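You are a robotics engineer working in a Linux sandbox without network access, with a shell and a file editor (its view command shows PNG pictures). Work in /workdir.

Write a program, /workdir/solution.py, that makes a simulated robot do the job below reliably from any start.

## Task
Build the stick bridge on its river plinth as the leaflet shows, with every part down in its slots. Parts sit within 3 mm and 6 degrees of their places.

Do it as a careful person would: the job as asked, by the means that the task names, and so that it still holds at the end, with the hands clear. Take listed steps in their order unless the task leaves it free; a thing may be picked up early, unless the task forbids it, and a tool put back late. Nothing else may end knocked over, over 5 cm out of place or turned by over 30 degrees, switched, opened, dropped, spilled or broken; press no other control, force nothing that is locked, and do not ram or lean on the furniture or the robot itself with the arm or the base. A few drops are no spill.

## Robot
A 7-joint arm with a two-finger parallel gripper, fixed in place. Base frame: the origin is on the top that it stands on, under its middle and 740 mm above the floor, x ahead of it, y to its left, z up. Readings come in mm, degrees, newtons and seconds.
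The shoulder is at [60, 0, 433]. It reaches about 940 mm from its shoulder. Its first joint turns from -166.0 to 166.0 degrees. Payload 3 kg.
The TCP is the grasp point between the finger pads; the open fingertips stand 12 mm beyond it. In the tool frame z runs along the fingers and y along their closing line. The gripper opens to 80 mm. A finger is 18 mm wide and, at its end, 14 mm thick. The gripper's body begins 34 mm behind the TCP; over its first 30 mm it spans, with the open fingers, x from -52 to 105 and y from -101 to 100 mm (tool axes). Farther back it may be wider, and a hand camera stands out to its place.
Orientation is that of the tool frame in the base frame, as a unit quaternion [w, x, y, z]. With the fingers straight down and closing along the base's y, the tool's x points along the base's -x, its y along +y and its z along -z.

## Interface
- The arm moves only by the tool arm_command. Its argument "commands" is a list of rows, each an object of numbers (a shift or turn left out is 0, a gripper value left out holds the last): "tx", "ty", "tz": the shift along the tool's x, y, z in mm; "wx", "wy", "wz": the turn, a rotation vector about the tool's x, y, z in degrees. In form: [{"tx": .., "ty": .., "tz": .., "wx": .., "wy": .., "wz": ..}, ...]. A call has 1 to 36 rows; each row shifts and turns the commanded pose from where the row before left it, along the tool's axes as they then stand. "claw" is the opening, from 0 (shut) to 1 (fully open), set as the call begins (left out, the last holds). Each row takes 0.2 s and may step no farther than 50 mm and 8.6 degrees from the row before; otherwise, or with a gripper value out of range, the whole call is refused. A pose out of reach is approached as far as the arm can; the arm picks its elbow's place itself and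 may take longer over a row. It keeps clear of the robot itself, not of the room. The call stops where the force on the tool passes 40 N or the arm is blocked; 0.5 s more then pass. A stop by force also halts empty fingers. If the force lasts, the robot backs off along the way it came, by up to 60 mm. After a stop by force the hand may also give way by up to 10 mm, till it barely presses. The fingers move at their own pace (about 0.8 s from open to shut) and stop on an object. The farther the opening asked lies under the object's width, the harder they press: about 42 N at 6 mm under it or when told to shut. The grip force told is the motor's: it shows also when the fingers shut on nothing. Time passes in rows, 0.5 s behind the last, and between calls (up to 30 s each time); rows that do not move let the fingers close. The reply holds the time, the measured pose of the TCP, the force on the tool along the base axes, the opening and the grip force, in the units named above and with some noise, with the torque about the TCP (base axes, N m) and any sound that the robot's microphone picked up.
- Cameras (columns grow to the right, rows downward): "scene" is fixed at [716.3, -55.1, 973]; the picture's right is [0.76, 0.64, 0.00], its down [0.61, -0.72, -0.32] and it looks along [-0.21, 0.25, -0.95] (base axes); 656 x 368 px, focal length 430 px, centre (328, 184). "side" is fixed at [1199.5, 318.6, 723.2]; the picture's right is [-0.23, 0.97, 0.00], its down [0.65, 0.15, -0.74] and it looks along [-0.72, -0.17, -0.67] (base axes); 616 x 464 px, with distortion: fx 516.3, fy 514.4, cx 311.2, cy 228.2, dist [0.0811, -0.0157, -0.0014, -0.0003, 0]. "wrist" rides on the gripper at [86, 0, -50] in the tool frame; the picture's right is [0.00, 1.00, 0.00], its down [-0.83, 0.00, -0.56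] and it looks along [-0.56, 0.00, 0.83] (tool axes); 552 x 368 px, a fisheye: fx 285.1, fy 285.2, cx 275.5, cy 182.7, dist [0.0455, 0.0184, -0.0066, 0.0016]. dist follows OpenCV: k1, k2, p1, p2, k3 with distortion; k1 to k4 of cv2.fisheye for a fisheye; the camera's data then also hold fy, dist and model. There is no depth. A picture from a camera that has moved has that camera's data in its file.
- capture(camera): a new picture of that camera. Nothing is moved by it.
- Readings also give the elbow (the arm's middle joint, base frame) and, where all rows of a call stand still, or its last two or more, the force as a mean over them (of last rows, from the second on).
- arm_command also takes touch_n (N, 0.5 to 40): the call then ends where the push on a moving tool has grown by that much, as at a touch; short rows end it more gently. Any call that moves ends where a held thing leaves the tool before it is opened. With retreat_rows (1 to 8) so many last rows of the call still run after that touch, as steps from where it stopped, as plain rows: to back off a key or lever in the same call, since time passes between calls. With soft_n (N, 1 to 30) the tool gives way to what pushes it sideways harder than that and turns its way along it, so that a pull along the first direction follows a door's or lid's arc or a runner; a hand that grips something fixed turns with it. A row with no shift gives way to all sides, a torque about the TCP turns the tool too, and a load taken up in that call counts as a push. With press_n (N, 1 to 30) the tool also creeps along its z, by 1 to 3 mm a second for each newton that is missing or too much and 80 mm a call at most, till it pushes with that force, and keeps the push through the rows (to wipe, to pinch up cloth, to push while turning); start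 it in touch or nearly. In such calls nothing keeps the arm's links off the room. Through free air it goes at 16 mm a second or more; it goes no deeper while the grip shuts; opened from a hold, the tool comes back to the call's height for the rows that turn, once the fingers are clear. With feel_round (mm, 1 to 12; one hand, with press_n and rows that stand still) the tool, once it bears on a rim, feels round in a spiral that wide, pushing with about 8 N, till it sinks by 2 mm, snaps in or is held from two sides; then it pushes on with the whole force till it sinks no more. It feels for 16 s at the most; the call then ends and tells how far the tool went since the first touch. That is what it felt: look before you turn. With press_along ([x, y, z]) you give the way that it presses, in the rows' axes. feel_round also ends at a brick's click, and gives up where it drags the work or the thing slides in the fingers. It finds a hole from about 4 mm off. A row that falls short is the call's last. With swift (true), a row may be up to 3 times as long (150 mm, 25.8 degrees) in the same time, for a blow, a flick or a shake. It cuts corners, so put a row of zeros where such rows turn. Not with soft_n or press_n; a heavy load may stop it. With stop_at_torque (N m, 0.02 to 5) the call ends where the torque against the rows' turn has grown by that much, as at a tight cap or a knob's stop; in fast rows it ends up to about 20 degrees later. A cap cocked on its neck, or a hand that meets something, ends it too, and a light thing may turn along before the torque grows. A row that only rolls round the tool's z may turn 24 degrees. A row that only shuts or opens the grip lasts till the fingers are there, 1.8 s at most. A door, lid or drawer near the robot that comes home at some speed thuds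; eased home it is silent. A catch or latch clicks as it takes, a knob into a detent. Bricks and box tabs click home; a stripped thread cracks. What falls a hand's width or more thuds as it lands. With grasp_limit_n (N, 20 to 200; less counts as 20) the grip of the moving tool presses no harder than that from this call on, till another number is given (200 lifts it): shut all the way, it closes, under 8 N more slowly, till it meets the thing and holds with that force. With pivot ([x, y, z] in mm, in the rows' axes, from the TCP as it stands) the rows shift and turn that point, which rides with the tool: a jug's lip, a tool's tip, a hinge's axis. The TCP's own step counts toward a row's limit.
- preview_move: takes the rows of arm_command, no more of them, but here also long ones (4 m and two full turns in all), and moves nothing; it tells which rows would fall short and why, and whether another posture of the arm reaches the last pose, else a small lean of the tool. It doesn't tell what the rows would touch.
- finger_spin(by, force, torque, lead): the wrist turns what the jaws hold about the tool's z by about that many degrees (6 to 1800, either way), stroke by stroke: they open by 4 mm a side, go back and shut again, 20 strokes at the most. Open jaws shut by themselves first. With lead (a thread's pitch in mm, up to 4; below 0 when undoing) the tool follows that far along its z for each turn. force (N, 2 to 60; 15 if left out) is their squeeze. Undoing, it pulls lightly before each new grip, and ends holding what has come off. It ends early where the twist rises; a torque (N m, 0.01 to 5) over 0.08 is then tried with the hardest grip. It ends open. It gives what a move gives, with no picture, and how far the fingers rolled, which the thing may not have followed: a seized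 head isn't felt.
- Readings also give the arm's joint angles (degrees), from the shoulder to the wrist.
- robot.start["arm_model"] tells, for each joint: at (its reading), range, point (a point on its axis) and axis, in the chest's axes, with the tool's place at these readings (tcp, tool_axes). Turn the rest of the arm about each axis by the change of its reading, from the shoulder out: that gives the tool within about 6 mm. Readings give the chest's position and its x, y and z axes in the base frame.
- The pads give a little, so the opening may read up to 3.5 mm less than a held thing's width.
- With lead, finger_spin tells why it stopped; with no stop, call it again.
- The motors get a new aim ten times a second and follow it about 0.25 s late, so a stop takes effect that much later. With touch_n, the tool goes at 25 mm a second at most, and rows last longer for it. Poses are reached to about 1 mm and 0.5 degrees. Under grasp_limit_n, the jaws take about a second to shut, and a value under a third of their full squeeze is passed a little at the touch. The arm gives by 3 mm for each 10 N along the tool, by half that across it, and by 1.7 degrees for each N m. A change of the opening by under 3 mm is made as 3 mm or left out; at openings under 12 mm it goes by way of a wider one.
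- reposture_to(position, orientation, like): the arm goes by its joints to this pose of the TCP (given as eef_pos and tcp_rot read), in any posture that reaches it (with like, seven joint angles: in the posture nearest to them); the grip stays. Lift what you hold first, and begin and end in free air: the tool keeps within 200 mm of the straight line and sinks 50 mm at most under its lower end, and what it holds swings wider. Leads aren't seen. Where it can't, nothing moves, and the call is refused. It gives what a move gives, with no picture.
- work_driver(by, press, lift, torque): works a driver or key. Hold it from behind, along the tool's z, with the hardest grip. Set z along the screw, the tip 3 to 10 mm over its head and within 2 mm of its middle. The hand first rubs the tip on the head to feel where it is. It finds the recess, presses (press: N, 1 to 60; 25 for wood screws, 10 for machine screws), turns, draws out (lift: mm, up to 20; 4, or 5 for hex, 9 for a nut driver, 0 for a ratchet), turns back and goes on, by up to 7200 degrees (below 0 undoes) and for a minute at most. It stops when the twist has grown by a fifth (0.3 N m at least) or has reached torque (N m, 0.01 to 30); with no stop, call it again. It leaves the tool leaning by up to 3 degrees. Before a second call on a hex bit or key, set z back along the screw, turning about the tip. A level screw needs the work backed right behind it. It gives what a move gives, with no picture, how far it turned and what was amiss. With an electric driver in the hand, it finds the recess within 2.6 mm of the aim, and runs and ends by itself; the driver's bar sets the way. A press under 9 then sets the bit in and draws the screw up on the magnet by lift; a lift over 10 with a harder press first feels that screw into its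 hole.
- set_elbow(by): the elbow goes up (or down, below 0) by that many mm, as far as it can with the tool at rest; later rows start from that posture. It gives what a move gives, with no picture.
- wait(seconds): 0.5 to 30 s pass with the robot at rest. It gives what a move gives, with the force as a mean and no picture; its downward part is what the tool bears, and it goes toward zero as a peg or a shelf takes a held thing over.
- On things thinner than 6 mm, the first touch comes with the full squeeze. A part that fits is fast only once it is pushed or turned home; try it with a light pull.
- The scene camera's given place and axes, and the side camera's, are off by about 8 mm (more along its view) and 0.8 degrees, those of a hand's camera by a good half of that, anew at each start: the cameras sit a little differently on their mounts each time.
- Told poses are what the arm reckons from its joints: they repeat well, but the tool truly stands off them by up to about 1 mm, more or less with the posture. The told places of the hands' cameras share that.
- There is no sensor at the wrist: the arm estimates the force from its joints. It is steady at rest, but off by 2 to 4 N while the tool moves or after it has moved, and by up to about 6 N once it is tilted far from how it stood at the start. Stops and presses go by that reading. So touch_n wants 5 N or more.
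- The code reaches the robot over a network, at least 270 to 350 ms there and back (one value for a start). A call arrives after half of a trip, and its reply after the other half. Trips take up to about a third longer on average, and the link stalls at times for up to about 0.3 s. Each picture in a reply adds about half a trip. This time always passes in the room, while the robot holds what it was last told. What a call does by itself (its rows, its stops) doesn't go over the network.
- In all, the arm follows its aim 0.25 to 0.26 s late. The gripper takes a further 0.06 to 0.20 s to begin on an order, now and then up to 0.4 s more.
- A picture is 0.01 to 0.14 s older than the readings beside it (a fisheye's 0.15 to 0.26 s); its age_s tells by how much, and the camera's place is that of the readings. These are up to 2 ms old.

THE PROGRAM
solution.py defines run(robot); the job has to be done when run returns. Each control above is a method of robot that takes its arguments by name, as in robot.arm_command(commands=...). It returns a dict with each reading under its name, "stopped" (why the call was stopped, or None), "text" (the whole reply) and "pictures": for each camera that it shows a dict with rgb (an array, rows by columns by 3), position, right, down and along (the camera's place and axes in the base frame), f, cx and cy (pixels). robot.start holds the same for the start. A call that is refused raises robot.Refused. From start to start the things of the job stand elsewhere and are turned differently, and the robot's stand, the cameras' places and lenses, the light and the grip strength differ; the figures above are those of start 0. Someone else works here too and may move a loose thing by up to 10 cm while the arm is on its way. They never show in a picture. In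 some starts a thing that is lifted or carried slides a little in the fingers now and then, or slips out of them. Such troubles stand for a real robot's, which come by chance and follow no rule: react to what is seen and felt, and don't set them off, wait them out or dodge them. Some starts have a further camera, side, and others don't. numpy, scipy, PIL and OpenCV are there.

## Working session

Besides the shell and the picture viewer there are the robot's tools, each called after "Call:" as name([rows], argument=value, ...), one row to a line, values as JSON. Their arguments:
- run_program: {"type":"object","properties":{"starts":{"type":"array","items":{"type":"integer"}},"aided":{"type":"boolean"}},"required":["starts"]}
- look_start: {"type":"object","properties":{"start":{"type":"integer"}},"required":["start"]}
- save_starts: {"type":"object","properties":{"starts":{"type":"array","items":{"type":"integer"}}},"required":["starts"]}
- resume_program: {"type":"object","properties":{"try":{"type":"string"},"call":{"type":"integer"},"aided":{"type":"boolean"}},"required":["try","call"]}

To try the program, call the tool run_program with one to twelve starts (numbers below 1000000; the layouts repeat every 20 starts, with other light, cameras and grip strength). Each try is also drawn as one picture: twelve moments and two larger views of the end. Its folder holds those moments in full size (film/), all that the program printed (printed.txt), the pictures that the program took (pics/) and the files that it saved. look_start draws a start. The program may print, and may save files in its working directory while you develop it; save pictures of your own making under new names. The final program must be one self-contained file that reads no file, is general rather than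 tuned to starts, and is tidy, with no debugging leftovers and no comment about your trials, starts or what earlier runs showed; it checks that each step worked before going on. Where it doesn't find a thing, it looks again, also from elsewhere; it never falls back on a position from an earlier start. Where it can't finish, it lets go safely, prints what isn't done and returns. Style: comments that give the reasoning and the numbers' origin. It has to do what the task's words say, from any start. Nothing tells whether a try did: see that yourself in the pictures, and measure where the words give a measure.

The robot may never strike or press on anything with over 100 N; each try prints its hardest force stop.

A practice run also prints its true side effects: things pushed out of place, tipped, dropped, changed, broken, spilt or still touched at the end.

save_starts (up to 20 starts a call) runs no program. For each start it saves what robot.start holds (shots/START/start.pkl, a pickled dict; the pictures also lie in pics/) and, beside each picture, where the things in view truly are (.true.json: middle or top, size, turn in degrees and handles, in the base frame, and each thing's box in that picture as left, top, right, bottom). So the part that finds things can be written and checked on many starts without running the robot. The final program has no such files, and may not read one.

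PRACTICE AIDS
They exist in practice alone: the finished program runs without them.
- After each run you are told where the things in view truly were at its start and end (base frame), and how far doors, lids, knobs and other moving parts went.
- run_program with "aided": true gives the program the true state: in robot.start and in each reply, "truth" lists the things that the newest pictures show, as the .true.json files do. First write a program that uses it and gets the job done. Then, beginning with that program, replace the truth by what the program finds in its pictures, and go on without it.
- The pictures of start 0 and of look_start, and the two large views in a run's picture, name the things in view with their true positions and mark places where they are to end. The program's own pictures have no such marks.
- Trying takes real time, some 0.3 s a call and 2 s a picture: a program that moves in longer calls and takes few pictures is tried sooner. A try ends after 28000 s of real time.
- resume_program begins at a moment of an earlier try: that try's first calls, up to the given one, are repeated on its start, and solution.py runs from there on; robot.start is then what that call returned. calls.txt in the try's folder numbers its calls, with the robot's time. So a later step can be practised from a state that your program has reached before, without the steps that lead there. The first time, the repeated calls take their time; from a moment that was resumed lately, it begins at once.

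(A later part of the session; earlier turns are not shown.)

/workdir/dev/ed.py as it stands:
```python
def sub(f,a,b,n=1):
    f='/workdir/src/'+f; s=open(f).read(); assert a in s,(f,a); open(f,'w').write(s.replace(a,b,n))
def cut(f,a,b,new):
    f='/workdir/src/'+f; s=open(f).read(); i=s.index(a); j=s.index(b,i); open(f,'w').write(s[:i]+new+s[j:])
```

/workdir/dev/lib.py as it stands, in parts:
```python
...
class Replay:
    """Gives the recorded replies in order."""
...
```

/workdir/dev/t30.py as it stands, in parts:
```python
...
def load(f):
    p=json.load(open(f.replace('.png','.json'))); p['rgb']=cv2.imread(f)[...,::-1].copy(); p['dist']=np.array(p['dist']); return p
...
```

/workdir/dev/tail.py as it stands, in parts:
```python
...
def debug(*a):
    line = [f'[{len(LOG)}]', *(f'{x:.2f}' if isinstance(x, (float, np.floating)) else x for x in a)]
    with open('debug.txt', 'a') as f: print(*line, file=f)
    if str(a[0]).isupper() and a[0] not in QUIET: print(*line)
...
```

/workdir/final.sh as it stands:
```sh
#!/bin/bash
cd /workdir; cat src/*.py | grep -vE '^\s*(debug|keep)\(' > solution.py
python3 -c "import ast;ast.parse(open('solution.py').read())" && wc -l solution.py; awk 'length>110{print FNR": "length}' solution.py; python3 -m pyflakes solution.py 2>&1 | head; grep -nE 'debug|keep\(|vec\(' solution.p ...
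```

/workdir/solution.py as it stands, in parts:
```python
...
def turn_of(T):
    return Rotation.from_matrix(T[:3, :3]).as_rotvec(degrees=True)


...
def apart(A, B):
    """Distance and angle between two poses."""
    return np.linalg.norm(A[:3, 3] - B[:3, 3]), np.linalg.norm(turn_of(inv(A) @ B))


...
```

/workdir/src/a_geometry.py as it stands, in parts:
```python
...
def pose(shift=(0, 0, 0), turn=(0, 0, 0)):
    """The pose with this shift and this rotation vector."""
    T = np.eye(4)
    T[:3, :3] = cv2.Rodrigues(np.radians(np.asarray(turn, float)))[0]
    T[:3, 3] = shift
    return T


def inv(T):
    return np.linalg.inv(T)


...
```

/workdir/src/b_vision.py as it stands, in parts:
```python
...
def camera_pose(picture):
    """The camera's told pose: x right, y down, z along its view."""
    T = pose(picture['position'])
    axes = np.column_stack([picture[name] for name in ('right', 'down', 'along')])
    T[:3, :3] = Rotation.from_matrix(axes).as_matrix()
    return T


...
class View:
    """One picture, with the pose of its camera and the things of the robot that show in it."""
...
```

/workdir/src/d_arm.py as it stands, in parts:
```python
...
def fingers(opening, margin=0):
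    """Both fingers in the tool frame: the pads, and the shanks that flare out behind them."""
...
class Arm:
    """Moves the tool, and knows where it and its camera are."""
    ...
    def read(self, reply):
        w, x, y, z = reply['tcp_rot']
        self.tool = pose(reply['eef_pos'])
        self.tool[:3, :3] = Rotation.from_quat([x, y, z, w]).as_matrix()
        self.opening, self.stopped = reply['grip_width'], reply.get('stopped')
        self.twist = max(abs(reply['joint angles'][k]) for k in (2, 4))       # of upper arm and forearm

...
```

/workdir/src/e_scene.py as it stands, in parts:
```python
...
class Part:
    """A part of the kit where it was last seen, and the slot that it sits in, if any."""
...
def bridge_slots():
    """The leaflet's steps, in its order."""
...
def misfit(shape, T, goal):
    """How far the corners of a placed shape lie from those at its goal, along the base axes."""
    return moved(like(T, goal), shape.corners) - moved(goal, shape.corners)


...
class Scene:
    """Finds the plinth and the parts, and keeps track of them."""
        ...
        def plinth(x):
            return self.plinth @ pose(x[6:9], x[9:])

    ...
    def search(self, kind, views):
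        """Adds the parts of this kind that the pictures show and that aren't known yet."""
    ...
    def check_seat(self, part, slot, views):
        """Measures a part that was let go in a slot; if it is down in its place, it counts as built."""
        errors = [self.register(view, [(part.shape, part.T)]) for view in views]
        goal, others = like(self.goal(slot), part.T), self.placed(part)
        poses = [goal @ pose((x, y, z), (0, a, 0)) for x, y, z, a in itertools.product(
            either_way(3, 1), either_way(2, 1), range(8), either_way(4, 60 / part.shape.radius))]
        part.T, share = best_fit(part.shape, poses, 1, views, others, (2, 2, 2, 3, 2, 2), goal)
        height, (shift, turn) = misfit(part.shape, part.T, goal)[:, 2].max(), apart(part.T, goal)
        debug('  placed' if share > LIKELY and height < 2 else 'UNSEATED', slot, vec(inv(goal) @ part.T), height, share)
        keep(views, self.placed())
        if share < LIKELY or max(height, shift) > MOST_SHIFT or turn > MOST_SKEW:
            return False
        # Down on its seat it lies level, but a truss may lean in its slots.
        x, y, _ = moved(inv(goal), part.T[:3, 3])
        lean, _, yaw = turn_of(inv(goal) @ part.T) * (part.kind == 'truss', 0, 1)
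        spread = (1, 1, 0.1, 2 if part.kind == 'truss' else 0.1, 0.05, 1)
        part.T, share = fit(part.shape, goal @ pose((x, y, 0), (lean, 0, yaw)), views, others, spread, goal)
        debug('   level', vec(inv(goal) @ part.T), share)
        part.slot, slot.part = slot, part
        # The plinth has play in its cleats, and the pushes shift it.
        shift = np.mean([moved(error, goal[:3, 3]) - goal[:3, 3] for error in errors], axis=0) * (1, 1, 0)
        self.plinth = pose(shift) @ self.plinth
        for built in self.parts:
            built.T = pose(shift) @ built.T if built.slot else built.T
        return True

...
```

```bash
cd /workdir && cat dev/lib.py | head -70; grep -E "calibrated|placed|level" runs/047_start2106/debug.txt; cat runs/046_start2106/pics/269_wrist.json; sed -n '/^class Arm/,/^class Part/p' src/d_arm.py src/e_scene.py | sed -n '/def settle/,$p'
```

```text
import glob,pickle,sys,time,json
exec(''.join(open(f).read() for f in sorted(glob.glob('/workdir/src/*.py'))))
def overlay(view,things,sc=3,crop=None,g=0.8,others=()):
    im=cv2.resize(np.clip((view.picture['rgb'][...,::-1]/255.)**g*255,0,255).astype(np.uint8),None,fx=sc,fy=sc,interpolation=cv2.INTER_CUBIC)
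    for i,(sh,T) in enumerate(things):
        p,t=view.edges(sh,T,list(things)+list(others))
        if not len(p): continue
        at,n=view.across(p,t,T); m,c=view.match(at,n,1.5)
        for a,nn,mm,cc in zip(at,n,m,c):
            q=(a+0.5)*sc-0.5; tt=nn[::-1]*(1,-1)*sc*0.8
            col=(0,255,0) if abs(mm)<0.5 and cc>.5 else (255,255,0) if abs(mm)<1 and cc>.5 else (255,0,255)
            cv2.line(im,tuple(((q-tt)*16).astype(int)),tuple(((q+tt)*16).astype(int)),col,1,cv2.LINE_AA,4)
    for sh,T in view.blockers:
        for a in view.pixels(sh.points,T): cv2.circle(im,tuple((a*sc).astype(int)),1,(0,0,255),-1)
    if crop: im=im[crop[2]*sc:crop[3]*sc,crop[0]*sc:crop[1]*sc]
    return im
def grid(ims,cols):
    h=max(i.shape[0] for i in ims);w=max(i.shape[1] for i in ims)
    ims=[cv2.copyMakeBorder(i,0,h-i.shape[0],0,w-i.shape[1],0) for i in ims]
    while len(ims)%cols: ims.append(np.zeros_like(ims[0]))
    return np.vstack([np.hstack(ims[i:i+cols]) for i in range(0,len(ims),cols)])
def vec(T): return np.r_[T[:3,3],turn_of(T)].round(2)
np.set_printoptions(suppress=True,linewidth=200)
def debug(*a): print(*(f'{x:.2f}' if isinstance(x, (float, np.floating)) else x for x in a))
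def keep(*a): pass
class End(Exception): pass
class Replay:
    """Gives the recorded replies in order."""
    class Refused(Exception): pass
    def __init__(s,run,upto=10**9):
        s.start,s.log,s.kept=pickle.load(open(glob.glob(f'/workdir/runs/{run:03d}_*/log.pkl' if isinstance(run,int) else f'/workdir/runs/{run}/log.pkl')[0],'rb')); s.i=0; s.upto=upto
    def __getattr__(s,name):
        def call(**kw):
            if s.i>=min(len(s.log),s.upto): raise End()
            n,k,r=s.log[s.i]; s.i+=1
            if n!=name: raise End(f'call {s.i}: {name} but log has {n}')
            return r
        return call
def kept(run,ids=None,sc=2):
    R=Replay(run); ims=[]
    for i,C,th in R.kept:
        if ids is None or i in ids:
            p=list(R.log[i-1][2]['pictures'].values())[0]
            im=overlay(View(p,C),[(SHAPES[k],T) for k,T in th],sc); cv2.putText(im,str(i),(5,25),0,0.9,(0,0,255),2); ims.append(im)
    return ims
def pics(run,ids,sc=1):
    R=Replay(run); ims=[]
    for i in ids:
        im=cv2.resize(list(R.log[i-1][2]['pictures'].values())[0]['rgb'][...,::-1],None,fx=sc,fy=sc,interpolation=cv2.INTER_CUBIC); cv2.putText(im,str(i),(5,25),0,0.9,(0,0,255),2); ims.append(im)
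    return ims
[20] calibrated [ 3.99  0.13 -5.18 -0.01  0.23  0.21 -5.91 -1.54  0.12 -0.01  0.08 -0.08] 0.83 (521, -111, 19) -0.05 7
[41]   placed pier at (-114, 0, 4) of the plinth [-0.03 -0.37 -0.53 -0.03 -0.37 -0.03] -0.25 0.76
[41]    level [-0.46 -0.32 -0.04 -0.   -0.   -0.05] 0.75
[66]   placed pier at (0, 0, 4) of the plinth [ 0.27  0.05 -0.45  0.14  0.15  0.53] -0.31 0.77
[66]    level [ 0.19  0.02 -0.03  0.    0.01  0.63] 0.76
[91]   placed pier at (114, 0, 4) of the plinth [-0.25 -0.09 -0.18 -0.17  0.05  0.48] -0.11 0.78
[91]    level [-0.3   0.04 -0.02 -0.    0.01  0.54] 0.78
[115]   placed deck at (-57, 0, 34) of the plinth [-0.15 -0.08  0.21  0.87 -0.41  0.48] 0.98 0.59
[115]    level [-0.02 -0.1   0.01  0.01 -0.01  0.43] 0.56
[137]   placed deck at (57, 0, 34) of the plinth [ 0.4   0.34  0.44  1.07  0.24 -0.2 ] 1.14 0.62
[137]    level [ 0.78  0.25 -0.    0.01  0.   -0.18] 0.60
[158]   placed truss at (0, 33, 34) of the plinth [-0.35  0.32 -0.36  0.13 -0.19 -0.12] 0.08 0.52
[158]    level [-0.46  0.2  -0.07  0.09 -0.01 -0.03] 0.51
[181]   placed truss at (0, -33, 34) of the plinth [-0.18 -0.05  0.04 -0.08  0.04 -0.04] 0.14 0.51
[181]    level [-0.16 -0.06  0.01 -0.09  0.01 -0.04] 0.51
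[207]   placed tie at (0, 0, 88) of the plinth [ 0.03 -0.49 -0.02 -1.51  0.58 -0.23] 0.58 0.84
[207]    level [ 0.13 -0.2   0.01 -0.    0.01 -0.15] 0.81
[232]   placed tie at (-57, 0, 88) of the plinth [ 0.33 -0.28 -0.26 -1.2   0.26 -0.21] 0.07 0.81
[232]    level [ 0.28 -0.   -0.03 -0.    0.   -0.11] 0.82
[254]   placed tie at (57, 0, 88) of the plinth [ 0.29 -0.67 -0.02 -1.58  0.03  0.05] 0.16 0.83
[254]    level [ 0.28 -0.34  0.01 -0.01 -0.    0.03] 0.82
{"position": [378.1, -112.8, 274.2], "right": [-0.0059, 1.0, -0.0026], "down": [0.826, 0.0064, 0.5637], "along": [0.5637, 0.0012, -0.826], "f": 285.1, "cx": 275.5, "cy": 182.7, "fy": 285.2, "dist": [0.0455, 0.0184, -0.0066, 0.0016], "model": "fisheye", "age_s": 0.193}    def settle(self, goal, tolerance=0.4, lever=50):
        """Goes to a pose closely, also a lever's length from the TCP: a single move is up to 1.3 mm off."""
        for _ in range(4):
            miss = np.linalg.norm((self.tool[:3, 3] - goal[:3, 3]) * (1, 1, 0.5))
            there = max(miss, lever * np.radians(apart(self.tool, goal)[1])) < tolerance
            if there or not self.move(goal, shift=15):
                break

    def set_opening(self, opening):
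        self.read(self.robot.arm_command(commands=[{}], claw=opening / FULL_OPENING))

    def look(self):
        """A picture from the hand. Its axes tell the tool's turn more finely than the readings do."""
        picture = self.robot.capture(camera='wrist')['pictures']['wrist']
        self.tool[:3, :3] = (camera_pose(picture) @ inv(self.told_mount))[:3, :3]
        tool = self.tool.copy()
        return View(picture, tool @ self.mount, tool, [(fingers(round(self.opening), 1), tool)])


# -------------------------------------------------------------------------- what is on the table

class Part:
```

```bash
cd /workdir && cat > /tmp/re.py <<'E'
exec(open('/workdir/dev/lib.py').read())
R=Replay('047_start2106'); 
arm=Arm(R); sc=Scene(R,arm)
x=np.array([3.99,0.13,-5.18,-0.01,0.23,0.21]); arm.mount=arm.mount@pose(x[:3],x[3:])
def view(n,op):
    j=json.load(open(f'/workdir/runs/046_start2106/pics/{n}_wrist.json')); j['rgb']=cv2.imread(f'/workdir/runs/046_start2106/pics/{n}_wrist.png')[...,::-1].copy()
    tool=camera_pose(j)@inv(arm.told_mount)
    return View(j,tool@arm.mount,tool,[(fingers(op,1),tool)])
def setup(off):
    sc.plinth=pose((520.5+off[0],-111.5+off[1],19),(0,0,-0.05)); sc.parts=[]; sc.slots=bridge_slots()
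    for s in sc.slots[:8]:
        p=Part(s.kind,sc.plinth@s.T); p.slot,s.part=s,p; sc.parts.append(p)
    s=sc.slots[8]; p=Part('tie',sc.plinth@s.T@pose((0,0,1))); sc.parts.append(p)
    return p,s
import io
for off in ((0,0),(0.5,0.5),(-0.5,-0.5),(0.5,-.5),(-.5,.5)):
    p,s=setup(off); vs=[view(267,24),view(269,80)]
    print(sc.check_seat(p,s,vs))
E
python3 /tmp/re.py
```

```text
Traceback (most recent call last):
  File "/tmp/re.py", line 1, in <module>
    exec(open('/workdir/dev/lib.py').read())
  File "<string>", line 1, in <module>
  File "/tmp/re.py", line 1, in <module>
    exec(open('/workdir/dev/lib.py').read())
  File "<string>", line 1, in <module>
AttributeError: module 're' has no attribute 'match' (consider renaming '/tmp/re.py' since it has the same name as the standard library module named 're' and prevents importing that standard library module)
```

```bash
cd /workdir && mv /tmp/re.py /tmp/seat_replay.py && rm -rf /tmp/__pycache__ && python3 /tmp/seat_replay.py
```

```text
  registered [ 0.59 -0.18  0.53 -0.06  0.21  0.16] 0.55
  registered [ 0.6  -0.41  1.43 -0.02  0.03  0.13] 0.53
  placed tie at (-57, 0, 88) of the plinth [-0.5  -0.94 -0.15 -5.26  0.54 -0.02] 0.81 0.88
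False
  registered [ 0.17 -0.66  0.51 -0.07  0.23  0.16] 0.55
  registered [ 0.12 -0.87  1.42 -0.03  0.03  0.13] 0.53
  placed tie at (-57, 0, 88) of the plinth [-0.51 -0.88 -0.1  -5.25  0.57 -0.03] 0.89 0.88
False
  registered [ 1.04  0.3   0.53 -0.06  0.19  0.16] 0.55
  registered [ 1.03  0.04  1.44 -0.    0.01  0.14] 0.53
  placed tie at (-57, 0, 88) of the plinth [-0.49 -0.98 -0.13 -5.31  0.53 -0.01] 0.83 0.88
False
  registered [ 0.17  0.3   0.54 -0.06  0.23  0.17] 0.55
  registered [0.13 0.04 1.4  0.   0.03 0.14] 0.53
  placed tie at (-57, 0, 88) of the plinth [-0.5  -0.87 -0.09 -5.22  0.63 -0.03] 0.93 0.88
False
  registered [ 1.04 -0.66  0.52 -0.07  0.19  0.16] 0.55
  registered [ 1.37 -0.88  1.27 -0.03  0.06  0.13] 0.53
  placed tie at (-57, 0, 88) of the plinth [-0.52 -0.7  -0.26 -3.86  0.46 -0.06] 0.49 0.87
   level [-0.55  0.06 -0.01 -0.01  0.    0.07] 0.82
True
```

```bash
cd /workdir && python3 - <<'E'
import glob,re,numpy as np
rows={}
for f in sorted(glob.glob('runs/0[3-4]*/debug.txt')):
    for l in open(f):
        m=re.search(r'(placed|UNSEATED) (\w+) at .*plinth \[(.*)\] (\S+) (\S+)',l)
        if m: rows.setdefault(m[2],[]).append((f[5:-10],m[1],*map(float,m[3].split()),float(m[4]),float(m[5])))
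np.set_printoptions(suppress=True,precision=2,linewidth=160)
for k,r in rows.items():
    a=np.array([x[2:] for x in r if x[1]=='placed'])
    print(k,len(a),'mean',a.mean(0),'\n   sd',a.std(0),'\n   maxabs',np.abs(a).max(0))
    print('   roll>3.5:',[(x[0],x[5]) for x in r if x[1]=='placed' and abs(x[5])>3.5])
    print('   unseated:',[(x[0],x[2:]) for x in r if x[1]!='placed'])
E
grep -n "MOST_SKEW" src/*.py
```

```text
pier 207 mean [ 0.02  0.   -0.23  0.02 -0.01 -0.03 -0.11  0.82] 
   sd [0.25 0.27 0.18 0.17 0.16 0.21 0.17 0.04] 
   maxabs [0.67 0.88 0.79 0.57 0.45 0.61 0.59 0.9 ]
   roll>3.5: []
   unseated: []
deck 138 mean [ 0.1  -0.12  0.23  0.55 -0.05 -0.03  0.73  0.75] 
   sd [0.56 0.38 0.14 0.68 0.21 0.23 0.29 0.06] 
   maxabs [1.32 0.83 0.71 1.66 1.06 0.61 1.81 0.85]
   roll>3.5: []
   unseated: [('040_start429', (-0.92, 1.07, -2.64, -1.46, -5.63, -1.82, 3.35, 0.44)), ('040_start435', (-1.76, -1.28, 2.57, -9.37, 0.8, 1.09, 7.49, 0.65)), ('040_start435', (-0.17, -3.47, 5.89, -11.06, -0.63, 0.51, 11.24, 0.73)), ('040_start435', (-0.12, -1.82, 6.06, -11.46, -0.92, 1.51, 11.76, 0.72)), ('040_start435', (-1.35, -2.66, 5.32, -11.09, -0.4, -0.45, 10.55, 0.74)), ('040_start435', (-2.05, -0.92, 2.1, -12.28, 1.34, 1.32, 8.81, 0.67))]
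truss 138 mean [-0.05 -0.    0.22 -0.05 -0.01  0.01  0.38  0.63] 
   sd [0.38 0.25 0.18 0.15 0.08 0.08 0.2  0.05] 
   maxabs [0.8  0.58 0.8  0.5  0.21 0.32 1.22 0.72]
   roll>3.5: []
   unseated: [('036_start312', (-1.12, -1.83, 3.59, -0.74, -3.01, 0.25, 10.27, 0.3))]
tie 204 mean [-0.04 -0.11  0.13 -0.31  0.17 -0.08  0.51  0.89] 
   sd [0.31 0.59 0.19 1.96 0.26 0.23 0.27 0.03] 
   maxabs [0.7  1.35 0.81 4.29 0.79 0.66 1.25 0.95]
   roll>3.5: [('036_start301', 4.0), ('036_start301', 3.96), ('041_start446', -3.83), ('041_start447', 4.29), ('041_start447', 3.86), ('041_start456', -3.85), ('041_start458', -3.8), ('044_start701', 3.77)]
   unseated: [('030_start247', (0.68, 0.58, 3.58, 0.12, -0.08, -0.36, 3.66, 0.87))]
src/e_scene.py:54:MOST_SHIFT, MOST_SKEW = 2.5, 5        # the task allows 3 mm and 6 degrees; the rest is for the fit's error
src/e_scene.py:270:        if share < LIKELY or max(height, shift) > MOST_SHIFT or turn > MOST_SKEW:
```

```bash
cd /workdir && sed -n 260,280p src/e_scene.py && python3 - <<'E'
exec(open('/workdir/dev/ed.py').read())
sub('e_scene.py',"""        height, (shift, turn) = misfit(part.shape, part.T, goal)[:, 2].max(), apart(part.T, goal)
""","""        height, shift = misfit(part.shape, part.T, goal)[:, 2].max(), apart(part.T, goal)[0]
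        # A tie is too narrow for its roll to show well; one that hangs on a lug is known by its height.
        turn = np.linalg.norm(turn_of(inv(goal) @ part.T) * (part.kind != 'tie', 1, 1))
""")
E
python3 /tmp/seat_replay.py | grep -v regist; ./final.sh; python3 dev/unused.py; diff solution.py bak/final_046.py
```

```text
    def check_seat(self, part, slot, views):
        """Measures a part that was let go in a slot; if it is down in its place, it counts as built."""
        errors = [self.register(view, [(part.shape, part.T)]) for view in views]
        goal, others = like(self.goal(slot), part.T), self.placed(part)
        poses = [goal @ pose((x, y, z), (0, a, 0)) for x, y, z, a in itertools.product(
            either_way(3, 1), either_way(2, 1), range(8), either_way(4, 60 / part.shape.radius))]
        part.T, share = best_fit(part.shape, poses, 1, views, others, (2, 2, 2, 3, 2, 2), goal)
        height, (shift, turn) = misfit(part.shape, part.T, goal)[:, 2].max(), apart(part.T, goal)
        debug('  placed' if share > LIKELY and height < 2 else 'UNSEATED', slot, vec(inv(goal) @ part.T), height, share)
        keep(views, self.placed())
        if share < LIKELY or max(height, shift) > MOST_SHIFT or turn > MOST_SKEW:
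            return False
        # Down on its seat it lies level, but a truss may lean in its slots.
        x, y, _ = moved(inv(goal), part.T[:3, 3])
        lean, _, yaw = turn_of(inv(goal) @ part.T) * (part.kind == 'truss', 0, 1)
        spread = (1, 1, 0.1, 2 if part.kind == 'truss' else 0.1, 0.05, 1)
        part.T, share = fit(part.shape, goal @ pose((x, y, 0), (lean, 0, yaw)), views, others, spread, goal)
        debug('   level', vec(inv(goal) @ part.T), share)
        part.slot, slot.part = slot, part
        # The plinth has play in its cleats, and the pushes shift it.
        shift = np.mean([moved(error, goal[:3, 3]) - goal[:3, 3] for error in errors], axis=0) * (1, 1, 0)
  placed tie at (-57, 0, 88) of the plinth [-0.5  -0.94 -0.15 -5.26  0.54 -0.02] 0.81 0.88
   level [-0.56  0.02 -0.01 -0.01  0.   -0.03] 0.82
True
  placed tie at (-57, 0, 88) of the plinth [-0.51 -0.88 -0.1  -5.25  0.57 -0.03] 0.89 0.88
   level [-0.57  0.05 -0.   -0.01  0.   -0.04] 0.81
True
  placed tie at (-57, 0, 88) of the plinth [-0.49 -0.98 -0.13 -5.31  0.53 -0.01] 0.83 0.88
   level [-0.55 -0.01 -0.01 -0.01  0.   -0.03] 0.81
True
  placed tie at (-57, 0, 88) of the plinth [-0.5  -0.87 -0.09 -5.22  0.63 -0.03] 0.93 0.88
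   level [-0.54  0.06  0.   -0.01  0.   -0.06] 0.81
True
  placed tie at (-57, 0, 88) of the plinth [-0.52 -0.7  -0.26 -3.86  0.46 -0.06] 0.49 0.87
   level [-0.55  0.06 -0.01 -0.01  0.    0.07] 0.82
True
1692 solution.py
python3.13: No module named pyflakes
43:    return Rotation.from_matrix(T[:3, :3]).as_rotvec(degrees=True)
611:    jitter[:, :3, :3] = Rotation.from_rotvec(RANDOM.normal(0, step / levers, (len(poses), 3))).as_matrix()
unused def run
unused arg place view
undefined set()
1103,1105c1103
<         height, shift = misfit(part.shape, part.T, goal)[:, 2].max(), apart(part.T, goal)[0]
<         # A tie is too narrow for its roll to show well; one that hangs on a lug is known by its height.
<         turn = np.linalg.norm(turn_of(inv(goal) @ part.T) * (part.kind != 'tie', 1, 1))
---
>         height, (shift, turn) = misfit(part.shape, part.T, goal)[:, 2].max(), apart(part.T, goal)
```

```bash
cd /workdir && cp solution.py bak/final_048.py && mkdir -p bak/src_048 && cp src/*.py bak/src_048/
```

```text
(no output)
```

Call:
run_program(starts=[3012,3034,3055,3076,3098,3119,3120,3141,3166,3189,3211,3235])

```text
start 3012: the program ran to its end; ended at 516 s after 273 calls; force stops 0; side effects: none; picture: runs/048_start3012/film.png
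truly, at the start (base frame, mm): bridge pier middle [441.0, 300.0, 39.0], turned 180.0 degrees; bridge pier middle [441.0, 420.0, 39.0], turned 180.0 degrees; bridge pier middle [441.0, 540.0, 39.0], turned 180.0 degrees; road deck middle [428.0, 638.0, 31.0], turned 180.0 degrees; road deck middle [284.0, 638.0, 31.0], turned 180.0 degrees; side truss middle [351.0, 205.0, 57.0], turned 180.0 degrees; side truss middle [351.0, 140.0, 57.0], turned 180.0 degrees; cross tie middle [421.0, 712.0, 26.0], turned 90.0 degrees; cross tie middle [291.0, 712.0, 26.0], turned 90.0 degrees; cross tie middle [356.0, 762.0, 26.0], turned 90.0 degrees; river plinth middle [311.0, 420.0, 25.0], turned 90.0 degrees; stick bridge leaflet middle [15.0, 483.0, 133.0], turned 102.0 degrees; red craft board middle [356.0, 420.0, 18.0], turned 90.0 degrees
truly, at the end (base frame, mm): bridge pier middle [312.0, 306.0, 43.0], turned -90.0 degrees; bridge pier middle [311.0, 421.0, 43.0], turned -90.0 degrees; bridge pier middle [312.0, 535.0, 43.0], turned -90.0 degrees; road deck middle [311.0, 478.0, 57.0], turned 90.0 degrees; road deck middle [311.0, 365.0, 57.0], turned 90.0 degrees; side truss middle [279.0, 421.0, 83.0], turned -90.0 degrees; side truss middle [345.0, 421.0, 83.0], turned -90.0 degrees; cross tie middle [312.0, 365.0, 114.0], turned 90.0 degrees; cross tie middle [312.0, 422.0, 114.0], turned 90.0 degrees; cross tie middle [311.0, 479.0, 114.0], turned 89.0 degrees; river plinth middle [312.0, 421.0, 25.0], turned 90.0 degrees; red craft board middle [356.0, 420.0, 18.0], turned 90.0 degrees; stick bridge leaflet middle [15.0, 483.0, 133.0], turned 102.0 degrees
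The bridge is built: all parts are down in their slots.

start 3034: the program ran to its end; ended at 516 s after 272 calls; force stops 0; side effects: none; picture: runs/048_start3034/film.png
truly, at the start (base frame, mm): bridge pier middle [400.0, -241.0, 39.0], turned 90.0 degrees; bridge pier middle [520.0, -241.0, 39.0], turned 90.0 degrees; bridge pier middle [640.0, -241.0, 39.0], turned 90.0 degrees; road deck middle [738.0, -228.0, 31.0], turned 90.0 degrees; road deck middle [738.0, -84.0, 31.0], turned 90.0 degrees; side truss middle [305.0, -151.0, 57.0], turned 90.0 degrees; side truss middle [240.0, -151.0, 57.0], turned 90.0 degrees; cross tie middle [812.0, -221.0, 26.0], turned 0.0 degrees; cross tie middle [812.0, -91.0, 26.0], turned 0.0 degrees; cross tie middle [862.0, -156.0, 26.0], turned 0.0 degrees; stick bridge leaflet middle [484.0, 159.0, 133.0], turned -7.0 degrees; river plinth middle [520.0, -111.0, 25.0], turned 0.0 degrees
truly, at the end (base frame, mm): bridge pier middle [406.0, -112.0, 43.0], turned -180.0 degrees; bridge pier middle [520.0, -112.0, 43.0], turned 180.0 degrees; bridge pier middle [634.0, -112.0, 43.0], turned -180.0 degrees; road deck middle [577.0, -112.0, 57.0], turned 0.0 degrees; road deck middle [463.0, -112.0, 57.0], turned 0.0 degrees; side truss middle [520.0, -79.0, 83.0], turned 0.0 degrees; side truss middle [520.0, -145.0, 83.0], turned 180.0 degrees; cross tie middle [463.0, -113.0, 114.0], turned 0.0 degrees; cross tie middle [520.0, -113.0, 114.0], turned 0.0 degrees; cross tie middle [577.0, -112.0, 114.0], turned 0.0 degrees; river plinth middle [520.0, -112.0, 25.0], turned 0.0 degrees; red craft board middle [520.0, -156.0, 18.0], turned 0.0 degrees; stick bridge leaflet middle [484.0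, 159.0, 133.0], turned -7.0 degrees
The bridge is built: all parts are down in their slots.

start 3055: the program ran to its end; ended at 545 s after 289 calls; force stops 0; side effects: none; picture: runs/048_start3055/film.png
truly, at the start (base frame, mm): bridge pier middle [650.0, 291.0, 39.0], turned -90.0 degrees; bridge pier middle [530.0, 291.0, 39.0], turned -90.0 degrees; bridge pier middle [410.0, 291.0, 39.0], turned -90.0 degrees; road deck middle [312.0, 278.0, 31.0], turned -90.0 degrees; road deck middle [312.0, 134.0, 31.0], turned -90.0 degrees; side truss middle [745.0, 201.0, 57.0], turned -90.0 degrees; side truss middle [810.0, 201.0, 57.0], turned -90.0 degrees; cross tie middle [238.0, 271.0, 26.0], turned 180.0 degrees; cross tie middle [238.0, 141.0, 26.0], turned -180.0 degrees; cross tie middle [188.0, 206.0, 26.0], turned 180.0 degrees; river plinth middle [530.0, 161.0, 25.0], turned -180.0 degrees; red craft board middle [530.0, 206.0, 18.0], turned -180.0 degrees; stick bridge leaflet middle [576.0, -114.0, 133.0], turned 168.0 degrees
truly, at the end (base frame, mm): bridge pier middle [645.0, 160.0, 43.0], turned 0.0 degrees; bridge pier middle [531.0, 161.0, 43.0], turned 0.0 degrees; bridge pier middle [417.0, 161.0, 43.0], turned 0.0 degrees; road deck middle [474.0, 160.0, 57.0], turned 180.0 degrees; road deck middle [587.0, 161.0, 57.0], turned 180.0 degrees; side truss middle [531.0, 128.0, 83.0], turned 180.0 degrees; side truss middle [531.0, 194.0, 83.0], turned 180.0 degrees; cross tie middle [530.0, 161.0, 114.0], turned 180.0 degrees; cross tie middle [588.0, 161.0, 114.0], turned -180.0 degrees; cross tie middle [474.0, 161.0, 114.0], turned -180.0 degrees; river plinth middle [531.0, 161.0, 25.0], turned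 -180.0 degrees; red craft board middle [530.0, 206.0, 18.0], turned 180.0 degrees; stick bridge leaflet middle [576.0, -114.0, 133.0], turned 168.0 degrees
The bridge is built: all parts are down in their slots.

start 3076: the program ran to its end; ended at 573 s after 302 calls; force stops 0; side effects: none; picture: runs/048_start3076/film.png
truly, at the start (base frame, mm): bridge pier middle [391.0, 300.0, 39.0], turned 180.0 degrees; bridge pier middle [391.0, 420.0, 39.0], turned 180.0 degrees; bridge pier middle [391.0, 540.0, 39.0], turned 180.0 degrees; road deck middle [378.0, 638.0, 31.0], turned 180.0 degrees; road deck middle [234.0, 638.0, 31.0], turned 180.0 degrees; side truss middle [301.0, 205.0, 57.0], turned 180.0 degrees; side truss middle [301.0, 140.0, 57.0], turned 180.0 degrees; cross tie middle [371.0, 712.0, 26.0], turned 90.0 degrees; cross tie middle [241.0, 712.0, 26.0], turned 90.0 degrees; cross tie middle [306.0, 762.0, 26.0], turned 90.0 degrees; river plinth middle [261.0, 420.0, 25.0], turned 90.0 degrees; red craft board middle [306.0, 420.0, 18.0], turned 90.0 degrees; stick bridge leaflet middle [12.0, 445.0, 133.0], turned 86.0 degrees
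truly, at the end (base frame, mm): bridge pier middle [262.0, 307.0, 43.0], turned -90.0 degrees; bridge pier middle [262.0, 421.0, 43.0], turned -90.0 degrees; bridge pier middle [261.0, 535.0, 43.0], turned -90.0 degrees; road deck middle [262.0, 479.0, 57.0], turned 90.0 degrees; road deck middle [262.0, 364.0, 57.0], turned 90.0 degrees; side truss middle [228.0, 421.0, 83.0], turned -90.0 degrees; side truss middle [294.0, 421.0, 83.0], turned -90.0 degrees; cross tie middle [261.0, 365.0, 114.0], turned 90.0 degrees; cross tie middle [262.0, 422.0, 114.0], turned 90.0 degrees; cross tie middle [262.0, 479.0, 114.0], turned 89.0 degrees; river plinth middle [262.0, 421.0, 25.0], turned 90.0 degrees; red craft board middle [306.0, 420.0, 18.0], turned 90.0 degrees; stick bridge leaflet middle [12.0, 445.0, 133.0], turned 86.0 degrees
Once more: the pier at (391, 539, 66) slipped out of the fingers
The bridge is built: all parts are down in their slots.

start 3098: the program ran to its end; ended at 533 s after 277 calls; force stops 0; side effects: none; picture: runs/048_start3098/film.png
truly, at the start (base frame, mm): bridge pier middle [400.0, -241.0, 39.0], turned 90.0 degrees; bridge pier middle [520.0, -241.0, 39.0], turned 90.0 degrees; bridge pier middle [640.0, -241.0, 39.0], turned 90.0 degrees; road deck middle [738.0, -228.0, 31.0], turned 90.0 degrees; road deck middle [738.0, -84.0, 31.0], turned 90.0 degrees; side truss middle [305.0, -151.0, 57.0], turned 90.0 degrees; side truss middle [240.0, -151.0, 57.0], turned 90.0 degrees; cross tie middle [812.0, -221.0, 26.0], turned 0.0 degrees; cross tie middle [812.0, -91.0, 26.0], turned 0.0 degrees; cross tie middle [862.0, -156.0, 26.0], turned 0.0 degrees; stick bridge leaflet middle [506.0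, 165.0, 133.0], turned 15.0 degrees; river plinth middle [520.0, -111.0, 25.0], turned 0.0 degrees; red craft board middle [520.0, -156.0, 18.0], turned 0.0 degrees
truly, at the end (base frame, mm): bridge pier middle [406.0, -111.0, 43.0], turned 180.0 degrees; bridge pier middle [521.0, -111.0, 43.0], turned -180.0 degrees; bridge pier middle [635.0, -112.0, 43.0], turned 180.0 degrees; road deck middle [578.0, -112.0, 57.0], turned 0.0 degrees; road deck middle [463.0, -111.0, 57.0], turned 0.0 degrees; side truss middle [521.0, -78.0, 83.0], turned 0.0 degrees; side truss middle [521.0, -144.0, 83.0], turned 180.0 degrees; cross tie middle [464.0, -111.0, 114.0], turned 0.0 degrees; cross tie middle [521.0, -111.0, 114.0], turned 0.0 degrees; cross tie middle [578.0, -111.0, 114.0], turned 0.0 degrees; river plinth middle [520.0, -112.0, 25.0], turned 0.0 degrees; red craft board middle [520.0, -156.0, 18.0], turned 0.0 degrees; stick bridge leaflet middle [506.0, 165.0, 133.0], turned 15.0 degrees
The bridge is built: all parts are down in their slots.

start 3119: the program ran to its end; ended at 524 s after 275 calls; force stops 0; side effects: none; picture: runs/048_start3119/film.png
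truly, at the start (base frame, mm): bridge pier middle [489.0, 77.0, 39.0], turned 135.0 degrees; bridge pier middle [573.0, 162.0, 39.0], turned 135.0 degrees; bridge pier middle [658.0, 247.0, 39.0], turned 135.0 degrees; road deck middle [718.0, 325.0, 31.0], turned 135.0 degrees; road deck middle [617.0, 427.0, 31.0], turned 135.0 degrees; side truss middle [358.0, 74.0, 57.0], turned 135.0 degrees; side truss middle [312.0, 28.0, 57.0], turned 135.0 degrees; cross tie middle [766.0, 383.0, 26.0], turned 45.0 degrees; cross tie middle [674.0, 474.0, 26.0], turned 45.0 degrees; cross tie middle [755.0, 464.0, 26.0], turned 45.0 degrees; stick bridge leaflet middle [328.0, 486.0, 133.0], turned 58.0 degrees; river plinth middle [482.0, 254.0, 25.0], turned 45.0 degrees; red craft board middle [513.0, 222.0, 18.0], turned 45.0 degrees
truly, at the end (base frame, mm): bridge pier middle [402.0, 173.0, 43.0], turned -135.0 degrees; bridge pier middle [483.0, 254.0, 43.0], turned -135.0 degrees; bridge pier middle [563.0, 335.0, 43.0], turned -135.0 degrees; road deck middle [523.0, 294.0, 57.0], turned 45.0 degrees; road deck middle [443.0, 214.0, 57.0], turned 45.0 degrees; side truss middle [460.0, 278.0, 83.0], turned 45.0 degrees; side truss middle [506.0, 231.0, 83.0], turned -135.0 degrees; cross tie middle [442.0, 214.0, 114.0], turned 45.0 degrees; cross tie middle [483.0, 254.0, 114.0], turned 45.0 degrees; cross tie middle [523.0, 295.0, 114.0], turned 45.0 degrees; river plinth middle [482.0, 254.0, 25.0], turned 45.0 degrees; red craft board middle [513.0, 222.0, 18.0], turned 45.0 degrees; stick bridge leaflet middle [328.0, 486.0, 133.0], turned 58.0 degrees
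The bridge is built: all parts are down in their slots.

start 3120: the program ran to its end; ended at 536 s after 271 calls; force stops 0; side effects: none; picture: runs/048_start3120/film.png
truly, at the start (base frame, mm): bridge pier middle [489.0, 77.0, 39.0], turned 135.0 degrees; bridge pier middle [573.0, 162.0, 39.0], turned 135.0 degrees; bridge pier middle [658.0, 247.0, 39.0], turned 135.0 degrees; road deck middle [718.0, 325.0, 31.0], turned 135.0 degrees; road deck middle [617.0, 427.0, 31.0], turned 135.0 degrees; side truss middle [358.0, 74.0, 57.0], turned 135.0 degrees; side truss middle [312.0, 28.0, 57.0], turned 135.0 degrees; cross tie middle [766.0, 383.0, 26.0], turned 45.0 degrees; cross tie middle [674.0, 475.0, 26.0], turned 45.0 degrees; cross tie middle [755.0, 464.0, 26.0], turned 45.0 degrees; stick bridge leaflet middle [253.0, 444.0, 133.0], turned 42.0 degrees; river plinth middle [481.0, 254.0, 25.0], turned 45.0 degrees; red craft board middle [513.0, 222.0, 18.0], turned 45.0 degrees
truly, at the end (base frame, mm): bridge pier middle [401.0, 172.0, 43.0], turned -135.0 degrees; bridge pier middle [481.0, 253.0, 43.0], turned -135.0 degrees; bridge pier middle [562.0, 334.0, 43.0], turned -135.0 degrees; road deck middle [522.0, 293.0, 57.0], turned 45.0 degrees; road deck middle [442.0, 213.0, 57.0], turned 45.0 degrees; side truss middle [458.0, 276.0, 83.0], turned 45.0 degrees; side truss middle [505.0, 229.0, 83.0], turned -135.0 degrees; cross tie middle [441.0, 212.0, 114.0], turned 45.0 degrees; cross tie middle [481.0, 253.0, 114.0], turned 45.0 degrees; cross tie middle [522.0, 293.0, 114.0], turned 45.0 degrees; river plinth middle [482.0, 253.0, 25.0], turned 45.0 degrees; red craft board middle [513.0, 222.0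, 18.0], turned 45.0 degrees; stick bridge leaflet middle [253.0, 444.0, 133.0], turned 42.0 degrees
The bridge is built: all parts are down in their slots.

start 3141: the program ran to its end; ended at 572 s after 293 calls; force stops 0; side effects: none; picture: runs/048_start3141/film.png
truly, at the start (base frame, mm): bridge pier middle [466.0, 453.0, 39.0], turned -45.0 degrees; bridge pier middle [381.0, 368.0, 39.0], turned -45.0 degrees; bridge pier middle [296.0, 283.0, 39.0], turned -45.0 degrees; road deck middle [236.0, 205.0, 31.0], turned -45.0 degrees; road deck middle [338.0, 103.0, 31.0], turned -45.0 degrees; side truss middle [597.0, 457.0, 57.0], turned -45.0 degrees; side truss middle [643.0, 503.0, 57.0], turned -45.0 degrees; cross tie middle [189.0, 148.0, 26.0], turned -135.0 degrees; cross tie middle [281.0, 56.0, 26.0], turned -135.0 degrees; cross tie middle [199.0, 66.0, 26.0], turned -135.0 degrees; river plinth middle [473.0, 276.0, 25.0], turned -135.0 degrees; red craft board middle [441.0, 308.0, 18.0], turned -135.0 degrees
truly, at the end (base frame, mm): bridge pier middle [554.0, 357.0, 43.0], turned 45.0 degrees; bridge pier middle [473.0, 276.0, 43.0], turned 45.0 degrees; bridge pier middle [393.0, 196.0, 43.0], turned 45.0 degrees; road deck middle [433.0, 236.0, 57.0], turned 45.0 degrees; road deck middle [512.0, 317.0, 57.0], turned -135.0 degrees; side truss middle [496.0, 253.0, 83.0], turned -135.0 degrees; side truss middle [450.0, 300.0, 83.0], turned -135.0 degrees; cross tie middle [513.0, 317.0, 114.0], turned -135.0 degrees; cross tie middle [473.0, 277.0, 114.0], turned -135.0 degrees; cross tie middle [433.0, 236.0, 114.0], turned -135.0 degrees; river plinth middle [473.0, 276.0, 25.0], turned -135.0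 degrees; red craft board middle [441.0, 308.0, 18.0], turned -135.0 degrees; stick bridge leaflet middle [761.0, 169.0, 133.0], turned -132.0 degrees
Once more: moved: pier at (465, 454, 19)
The bridge is built: all parts are down in their slots.

start 3166: the program ran to its end; ended at 700 s after 367 calls; force stops 0; side effects: none; picture: runs/048_start3166/film.png
truly, at the start (base frame, mm): bridge pier middle [400.0, -241.0, 39.0], turned 90.0 degrees; bridge pier middle [520.0, -241.0, 39.0], turned 90.0 degrees; bridge pier middle [640.0, -241.0, 39.0], turned 90.0 degrees; road deck middle [738.0, -228.0, 31.0], turned 90.0 degrees; road deck middle [738.0, -84.0, 31.0], turned 90.0 degrees; side truss middle [305.0, -151.0, 57.0], turned 90.0 degrees; side truss middle [240.0, -151.0, 57.0], turned 90.0 degrees; cross tie middle [812.0, -221.0, 26.0], turned 0.0 degrees; cross tie middle [812.0, -91.0, 26.0], turned 0.0 degrees; cross tie middle [862.0, -156.0, 26.0], turned 0.0 degrees; stick bridge leaflet middle [562.0, 194.0, 133.0], turned 7.0 degrees; river plinth middle [520.0, -111.0, 25.0], turned 0.0 degrees
truly, at the end (base frame, mm): bridge pier middle [406.0, -111.0, 43.0], turned 180.0 degrees; bridge pier middle [520.0, -111.0, 43.0], turned -180.0 degrees; bridge pier middle [634.0, -111.0, 43.0], turned 180.0 degrees; road deck middle [577.0, -111.0, 57.0], turned 0.0 degrees; road deck middle [463.0, -112.0, 57.0], turned 0.0 degrees; side truss middle [521.0, -78.0, 83.0], turned 0.0 degrees; side truss middle [521.0, -144.0, 83.0], turned -180.0 degrees; cross tie middle [464.0, -111.0, 114.0], turned 0.0 degrees; cross tie middle [521.0, -111.0, 114.0], turned 0.0 degrees; cross tie middle [578.0, -111.0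, 114.0], turned 0.0 degrees; river plinth middle [520.0, -111.0, 25.0], turned 0.0 degrees; red craft board middle [520.0, -156.0, 18.0], turned 0.0 degrees; stick bridge leaflet middle [562.0, 194.0, 133.0], turned 7.0 degrees
Once more: the pier at (405, -127, 98) slipped out of the fingers
Once more: the pier at (520, -241, 89) slipped out of the fingers
Once more: the deck at (508, -107, 98) slipped out of the fingers
The bridge is built: all parts are down in their slots.

start 3189: the program ran to its end; ended at 589 s after 289 calls; force stops 0; side effects: none; picture: runs/048_start3189/film.png
truly, at the start (base frame, mm): bridge pier middle [391.0, 300.0, 39.0], turned 180.0 degrees; bridge pier middle [391.0, 420.0, 39.0], turned 180.0 degrees; bridge pier middle [391.0, 540.0, 39.0], turned 180.0 degrees; road deck middle [378.0, 638.0, 31.0], turned 180.0 degrees; road deck middle [234.0, 638.0, 31.0], turned 180.0 degrees; side truss middle [301.0, 205.0, 57.0], turned 180.0 degrees; side truss middle [301.0, 140.0, 57.0], turned 180.0 degrees; cross tie middle [371.0, 712.0, 26.0], turned 90.0 degrees; cross tie middle [241.0, 712.0, 26.0], turned 90.0 degrees; cross tie middle [306.0, 762.0, 26.0], turned 90.0 degrees
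truly, at the end (base frame, mm): bridge pier middle [262.0, 306.0, 43.0], turned -90.0 degrees; bridge pier middle [262.0, 420.0, 43.0], turned -91.0 degrees; bridge pier middle [262.0, 535.0, 43.0], turned -90.0 degrees; road deck middle [262.0, 478.0, 57.0], turned 90.0 degrees; road deck middle [262.0, 364.0, 57.0], turned 90.0 degrees; side truss middle [229.0, 421.0, 83.0], turned -90.0 degrees; side truss middle [295.0, 420.0, 83.0], turned -90.0 degrees; cross tie middle [262.0, 364.0, 114.0], turned 89.0 degrees; cross tie middle [262.0, 421.0, 114.0], turned 89.0 degrees; cross tie middle [262.0, 478.0, 114.0], turned 89.0 degrees; river plinth middle [262.0, 420.0, 25.0], turned 90.0 degrees; red craft board middle [306.0, 420.0, 18.0], turned 90.0 degrees; stick bridge leaflet middle [-5.0, 470.0, 133.0], turned 83.0 degrees
Once more: moved: pier at (392, 300, 18)
The bridge is built: all parts are down in their slots.

start 3211: the program ran to its end; ended at 577 s after 277 calls; force stops 0; side effects: none; picture: runs/048_start3211/film.png
truly, at the start (base frame, mm): bridge pier middle [441.0, 300.0, 39.0], turned 180.0 degrees; bridge pier middle [441.0, 420.0, 39.0], turned 180.0 degrees; bridge pier middle [441.0, 540.0, 39.0], turned 180.0 degrees; road deck middle [428.0, 638.0, 31.0], turned 180.0 degrees; road deck middle [284.0, 638.0, 31.0], turned 180.0 degrees; side truss middle [351.0, 205.0, 57.0], turned 180.0 degrees; side truss middle [351.0, 140.0, 57.0], turned 180.0 degrees; cross tie middle [421.0, 712.0, 26.0], turned 90.0 degrees; cross tie middle [291.0, 712.0, 26.0], turned 90.0 degrees; cross tie middle [356.0, 762.0, 26.0], turned 90.0 degrees
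truly, at the end (base frame, mm): bridge pier middle [312.0, 306.0, 43.0], turned -90.0 degrees; bridge pier middle [312.0, 421.0, 43.0], turned -90.0 degrees; bridge pier middle [312.0, 535.0, 43.0], turned -90.0 degrees; road deck middle [312.0, 478.0, 57.0], turned 90.0 degrees; road deck middle [311.0, 364.0, 57.0], turned 90.0 degrees; side truss middle [279.0, 421.0, 83.0], turned -90.0 degrees; side truss middle [345.0, 421.0, 83.0], turned -90.0 degrees; cross tie middle [312.0, 365.0, 114.0], turned 90.0 degrees; cross tie middle [312.0, 422.0, 114.0], turned 90.0 degrees; cross tie middle [312.0, 479.0, 114.0], turned 90.0 degrees; river plinth middle [312.0, 421.0, 25.0], turned 90.0 degrees; red craft board middle [356.0, 420.0, 18.0], turned 90.0 degrees; stick bridge leaflet middle [33.0, 508.0, 133.0], turned 91.0 degrees
Once more: moved: pier at (441, 300, 19)
The bridge is built: all parts are down in their slots.

start 3235: the program ran to its end; ended at 632 s after 317 calls; force stops 0; side effects: none; picture: runs/048_start3235/film.png
truly, at the start (base frame, mm): bridge pier middle [650.0, 291.0, 39.0], turned -90.0 degrees; bridge pier middle [530.0, 291.0, 39.0], turned -90.0 degrees; bridge pier middle [410.0, 291.0, 39.0], turned -90.0 degrees; road deck middle [312.0, 278.0, 31.0], turned -90.0 degrees; road deck middle [312.0, 134.0, 31.0], turned -90.0 degrees; side truss middle [745.0, 201.0, 57.0], turned -90.0 degrees; side truss middle [810.0, 201.0, 57.0], turned -90.0 degrees; cross tie middle [238.0, 271.0, 26.0], turned 180.0 degrees; cross tie middle [238.0, 141.0, 26.0], turned -180.0 degrees; cross tie middle [188.0, 206.0, 26.0], turned 180.0 degrees; river plinth middle [530.0, 161.0, 25.0], turned -180.0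 degrees; red craft board middle [530.0, 206.0, 18.0], turned -180.0 degrees; stick bridge leaflet middle [576.0, -114.0, 133.0], turned 168.0 degrees
truly, at the end (base frame, mm): bridge pier middle [644.0, 162.0, 43.0], turned -180.0 degrees; bridge pier middle [530.0, 162.0, 43.0], turned 0.0 degrees; bridge pier middle [416.0, 161.0, 43.0], turned 0.0 degrees; road deck middle [474.0, 162.0, 57.0], turned -180.0 degrees; road deck middle [588.0, 161.0, 57.0], turned -180.0 degrees; side truss middle [530.0, 129.0, 83.0], turned -180.0 degrees; side truss middle [530.0, 195.0, 83.0], turned -180.0 degrees; cross tie middle [530.0, 162.0, 114.0], turned -180.0 degrees; cross tie middle [587.0, 162.0, 114.0], turned -180.0 degrees; cross tie middle [473.0, 161.0, 114.0], turned -180.0 degrees; river plinth middle [530.0, 161.0, 25.0], turned -180.0 degrees; red craft board middle [530.0, 206.0, 18.0], turned 180.0 degrees; stick bridge leaflet middle [576.0, -114.0, 133.0], turned 168.0 degrees
Once more: moved: pier at (650, 291, 18)
Once more: the pier at (621, 241, 99) slipped out of the fingers
The bridge is built: all parts are down in their slots.
```

```bash
cd /workdir && python3 - <<'E'
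import numpy as np,cv2,glob
# true end positions as reported: 3 piers, 2 decks, 2 trusses, 3 ties, plinth (x y z turn)
D={3012:"312 306 43 -90;311 421 43 -90;312 535 43 -90;311 478 57 90;311 365 57 90;279 421 83 -90;345 421 83 -90;312 365 114 90;312 422 114 90;311 479 114 89;312 421 25 90",
3034:"406 -112 43 -180;520 -112 43 180;634 -112 43 -180;577 -112 57 0;463 -112 57 0;520 -79 83 0;520 -145 83 180;463 -113 114 0;520 -113 114 0;577 -112 114 0;520 -112 25 0",
3055:"645 160 43 0;531 161 43 0;417 161 43 0;474 160 57 180;587 161 57 180;531 128 83 180;531 194 83 180;530 161 114 180;588 161 114 -180;474 161 114 -180;531 161 25 -180",
3076:"262 307 43 -90;262 421 43 -90;261 535 43 -90;262 479 57 90;262 364 57 90;228 421 83 -90;294 421 83 -90;261 365 114 90;262 422 114 90;262 479 114 89;262 421 25 90",
3098:"406 -111 43 180;521 -111 43 -180;635 -112 43 180;578 -112 57 0;463 -111 57 0;521 -78 83 0;521 -144 83 180;464 -111 114 0;521 -111 114 0;578 -111 114 0;520 -112 25 0",
3119:"402 173 43 -135;483 254 43 -135;563 335 43 -135;523 294 57 45;443 214 57 45;460 278 83 45;506 231 83 -135;442 214 114 45;483 254 114 45;523 295 114 45;482 254 25 45",
3120:"401 172 43 -135;481 253 43 -135;562 334 43 -135;522 293 57 45;442 213 57 45;458 276 83 45;505 229 83 -135;441 212 114 45;481 253 114 45;522 293 114 45;482 253 25 45",
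3141:"554 357 43 45;473 276 43 45;393 196 43 45;433 236 57 45;512 317 57 -135;496 253 83 -135;450 300 83 -135;513 317 114 -135;473 277 114 -135;433 236 114 -135;473 276 25 -135",
3166:"406 -111 43 180;520 -111 43 -180;634 -111 43 180;577 -111 57 0;463 -112 57 0;521 -78 83 0;521 -144 83 -180;464 -111 114 0;521 -111 114 0;578 -111 114 0;520 -111 25 0",
3189:"262 306 43 -90;262 420 43 -91;262 535 43 -90;262 478 57 90;262 364 57 90;229 421 83 -90;295 420 83 -90;262 364 114 89;262 421 114 89;262 478 114 89;262 420 25 90",
3211:"312 306 43 -90;312 421 43 -90;312 535 43 -90;312 478 57 90;311 364 57 90;279 421 83 -90;345 421 83 -90;312 365 114 90;312 422 114 90;312 479 114 90;312 421 25 90",
3235:"644 162 43 -180;530 162 43 0;416 161 43 0;474 162 57 -180;588 161 57 -180;530 129 83 -180;530 195 83 -180;530 162 114 -180;587 162 114 -180;473 161 114 -180;530 161 25 -180"}
G=[[(-114,0,43),(0,0,43),(114,0,43)]]*3+[[(-57,0,57),(57,0,57)]]*2+[[(0,33,83),(0,-33,83)]]*2+[[(-57,0,114),(0,0,114),(57,0,114)]]*3
for s,t in D.items():
    a=np.array([r.split() for r in t.split(';')],float); p=a[-1]; c,n=np.cos(np.radians(p[3])),np.sin(np.radians(p[3]))
    loc=np.c_[(a[:-1,:2]-p[:2])@np.array([[c,-n],[n,c]]),a[:-1,2]]
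    e=[np.linalg.norm(np.array(g)-l,axis=1) for g,l in zip(G,loc)]
    print(s,'worst mm',round(max(x.min() for x in e),1),'deg',np.abs((a[:-1,3]-p[3]+90)%180-90).max(),'distinct',len({g[x.argmin()] for g,x in zip(G,e)}))
ims=[]
for s in D:
    im=cv2.imread(sorted(glob.glob(f'runs/048_start{s}/pics/*_wrist.png'))[-1]); im=cv2.resize(im,(414,276),interpolation=cv2.INTER_AREA); cv2.putText(im,str(s),(5,20),0,0.7,(0,255,0),2); ims.append(im)
cv2.imwrite('/tmp/g.png',np.vstack([np.hstack(ims[i:i+4]) for i in range(0,12,4)]))
E
cmp solution.py runs/048_start3235/solution.py && echo same; grep -nE "open\(|truth|pickle|start [0-9]|debug" solution.py
```

```text
3012 worst mm 1.4 deg 1.0 distinct 10
3034 worst mm 1.0 deg 0.0 distinct 10
3055 worst mm 1.0 deg 0.0 distinct 10
3076 worst mm 1.4 deg 1.0 distinct 10
3098 worst mm 1.4 deg 0.0 distinct 10
3119 worst mm 1.5 deg 0.0 distinct 10
3120 worst mm 1.0 deg 0.0 distinct 10
3141 worst mm 1.5 deg 0.0 distinct 10
3166 worst mm 1.0 deg 0.0 distinct 10
3189 worst mm 1.0 deg 1.0 distinct 10
3211 worst mm 1.0 deg 0.0 distinct 10
3235 worst mm 1.4 deg 0.0 distinct 10
same
```

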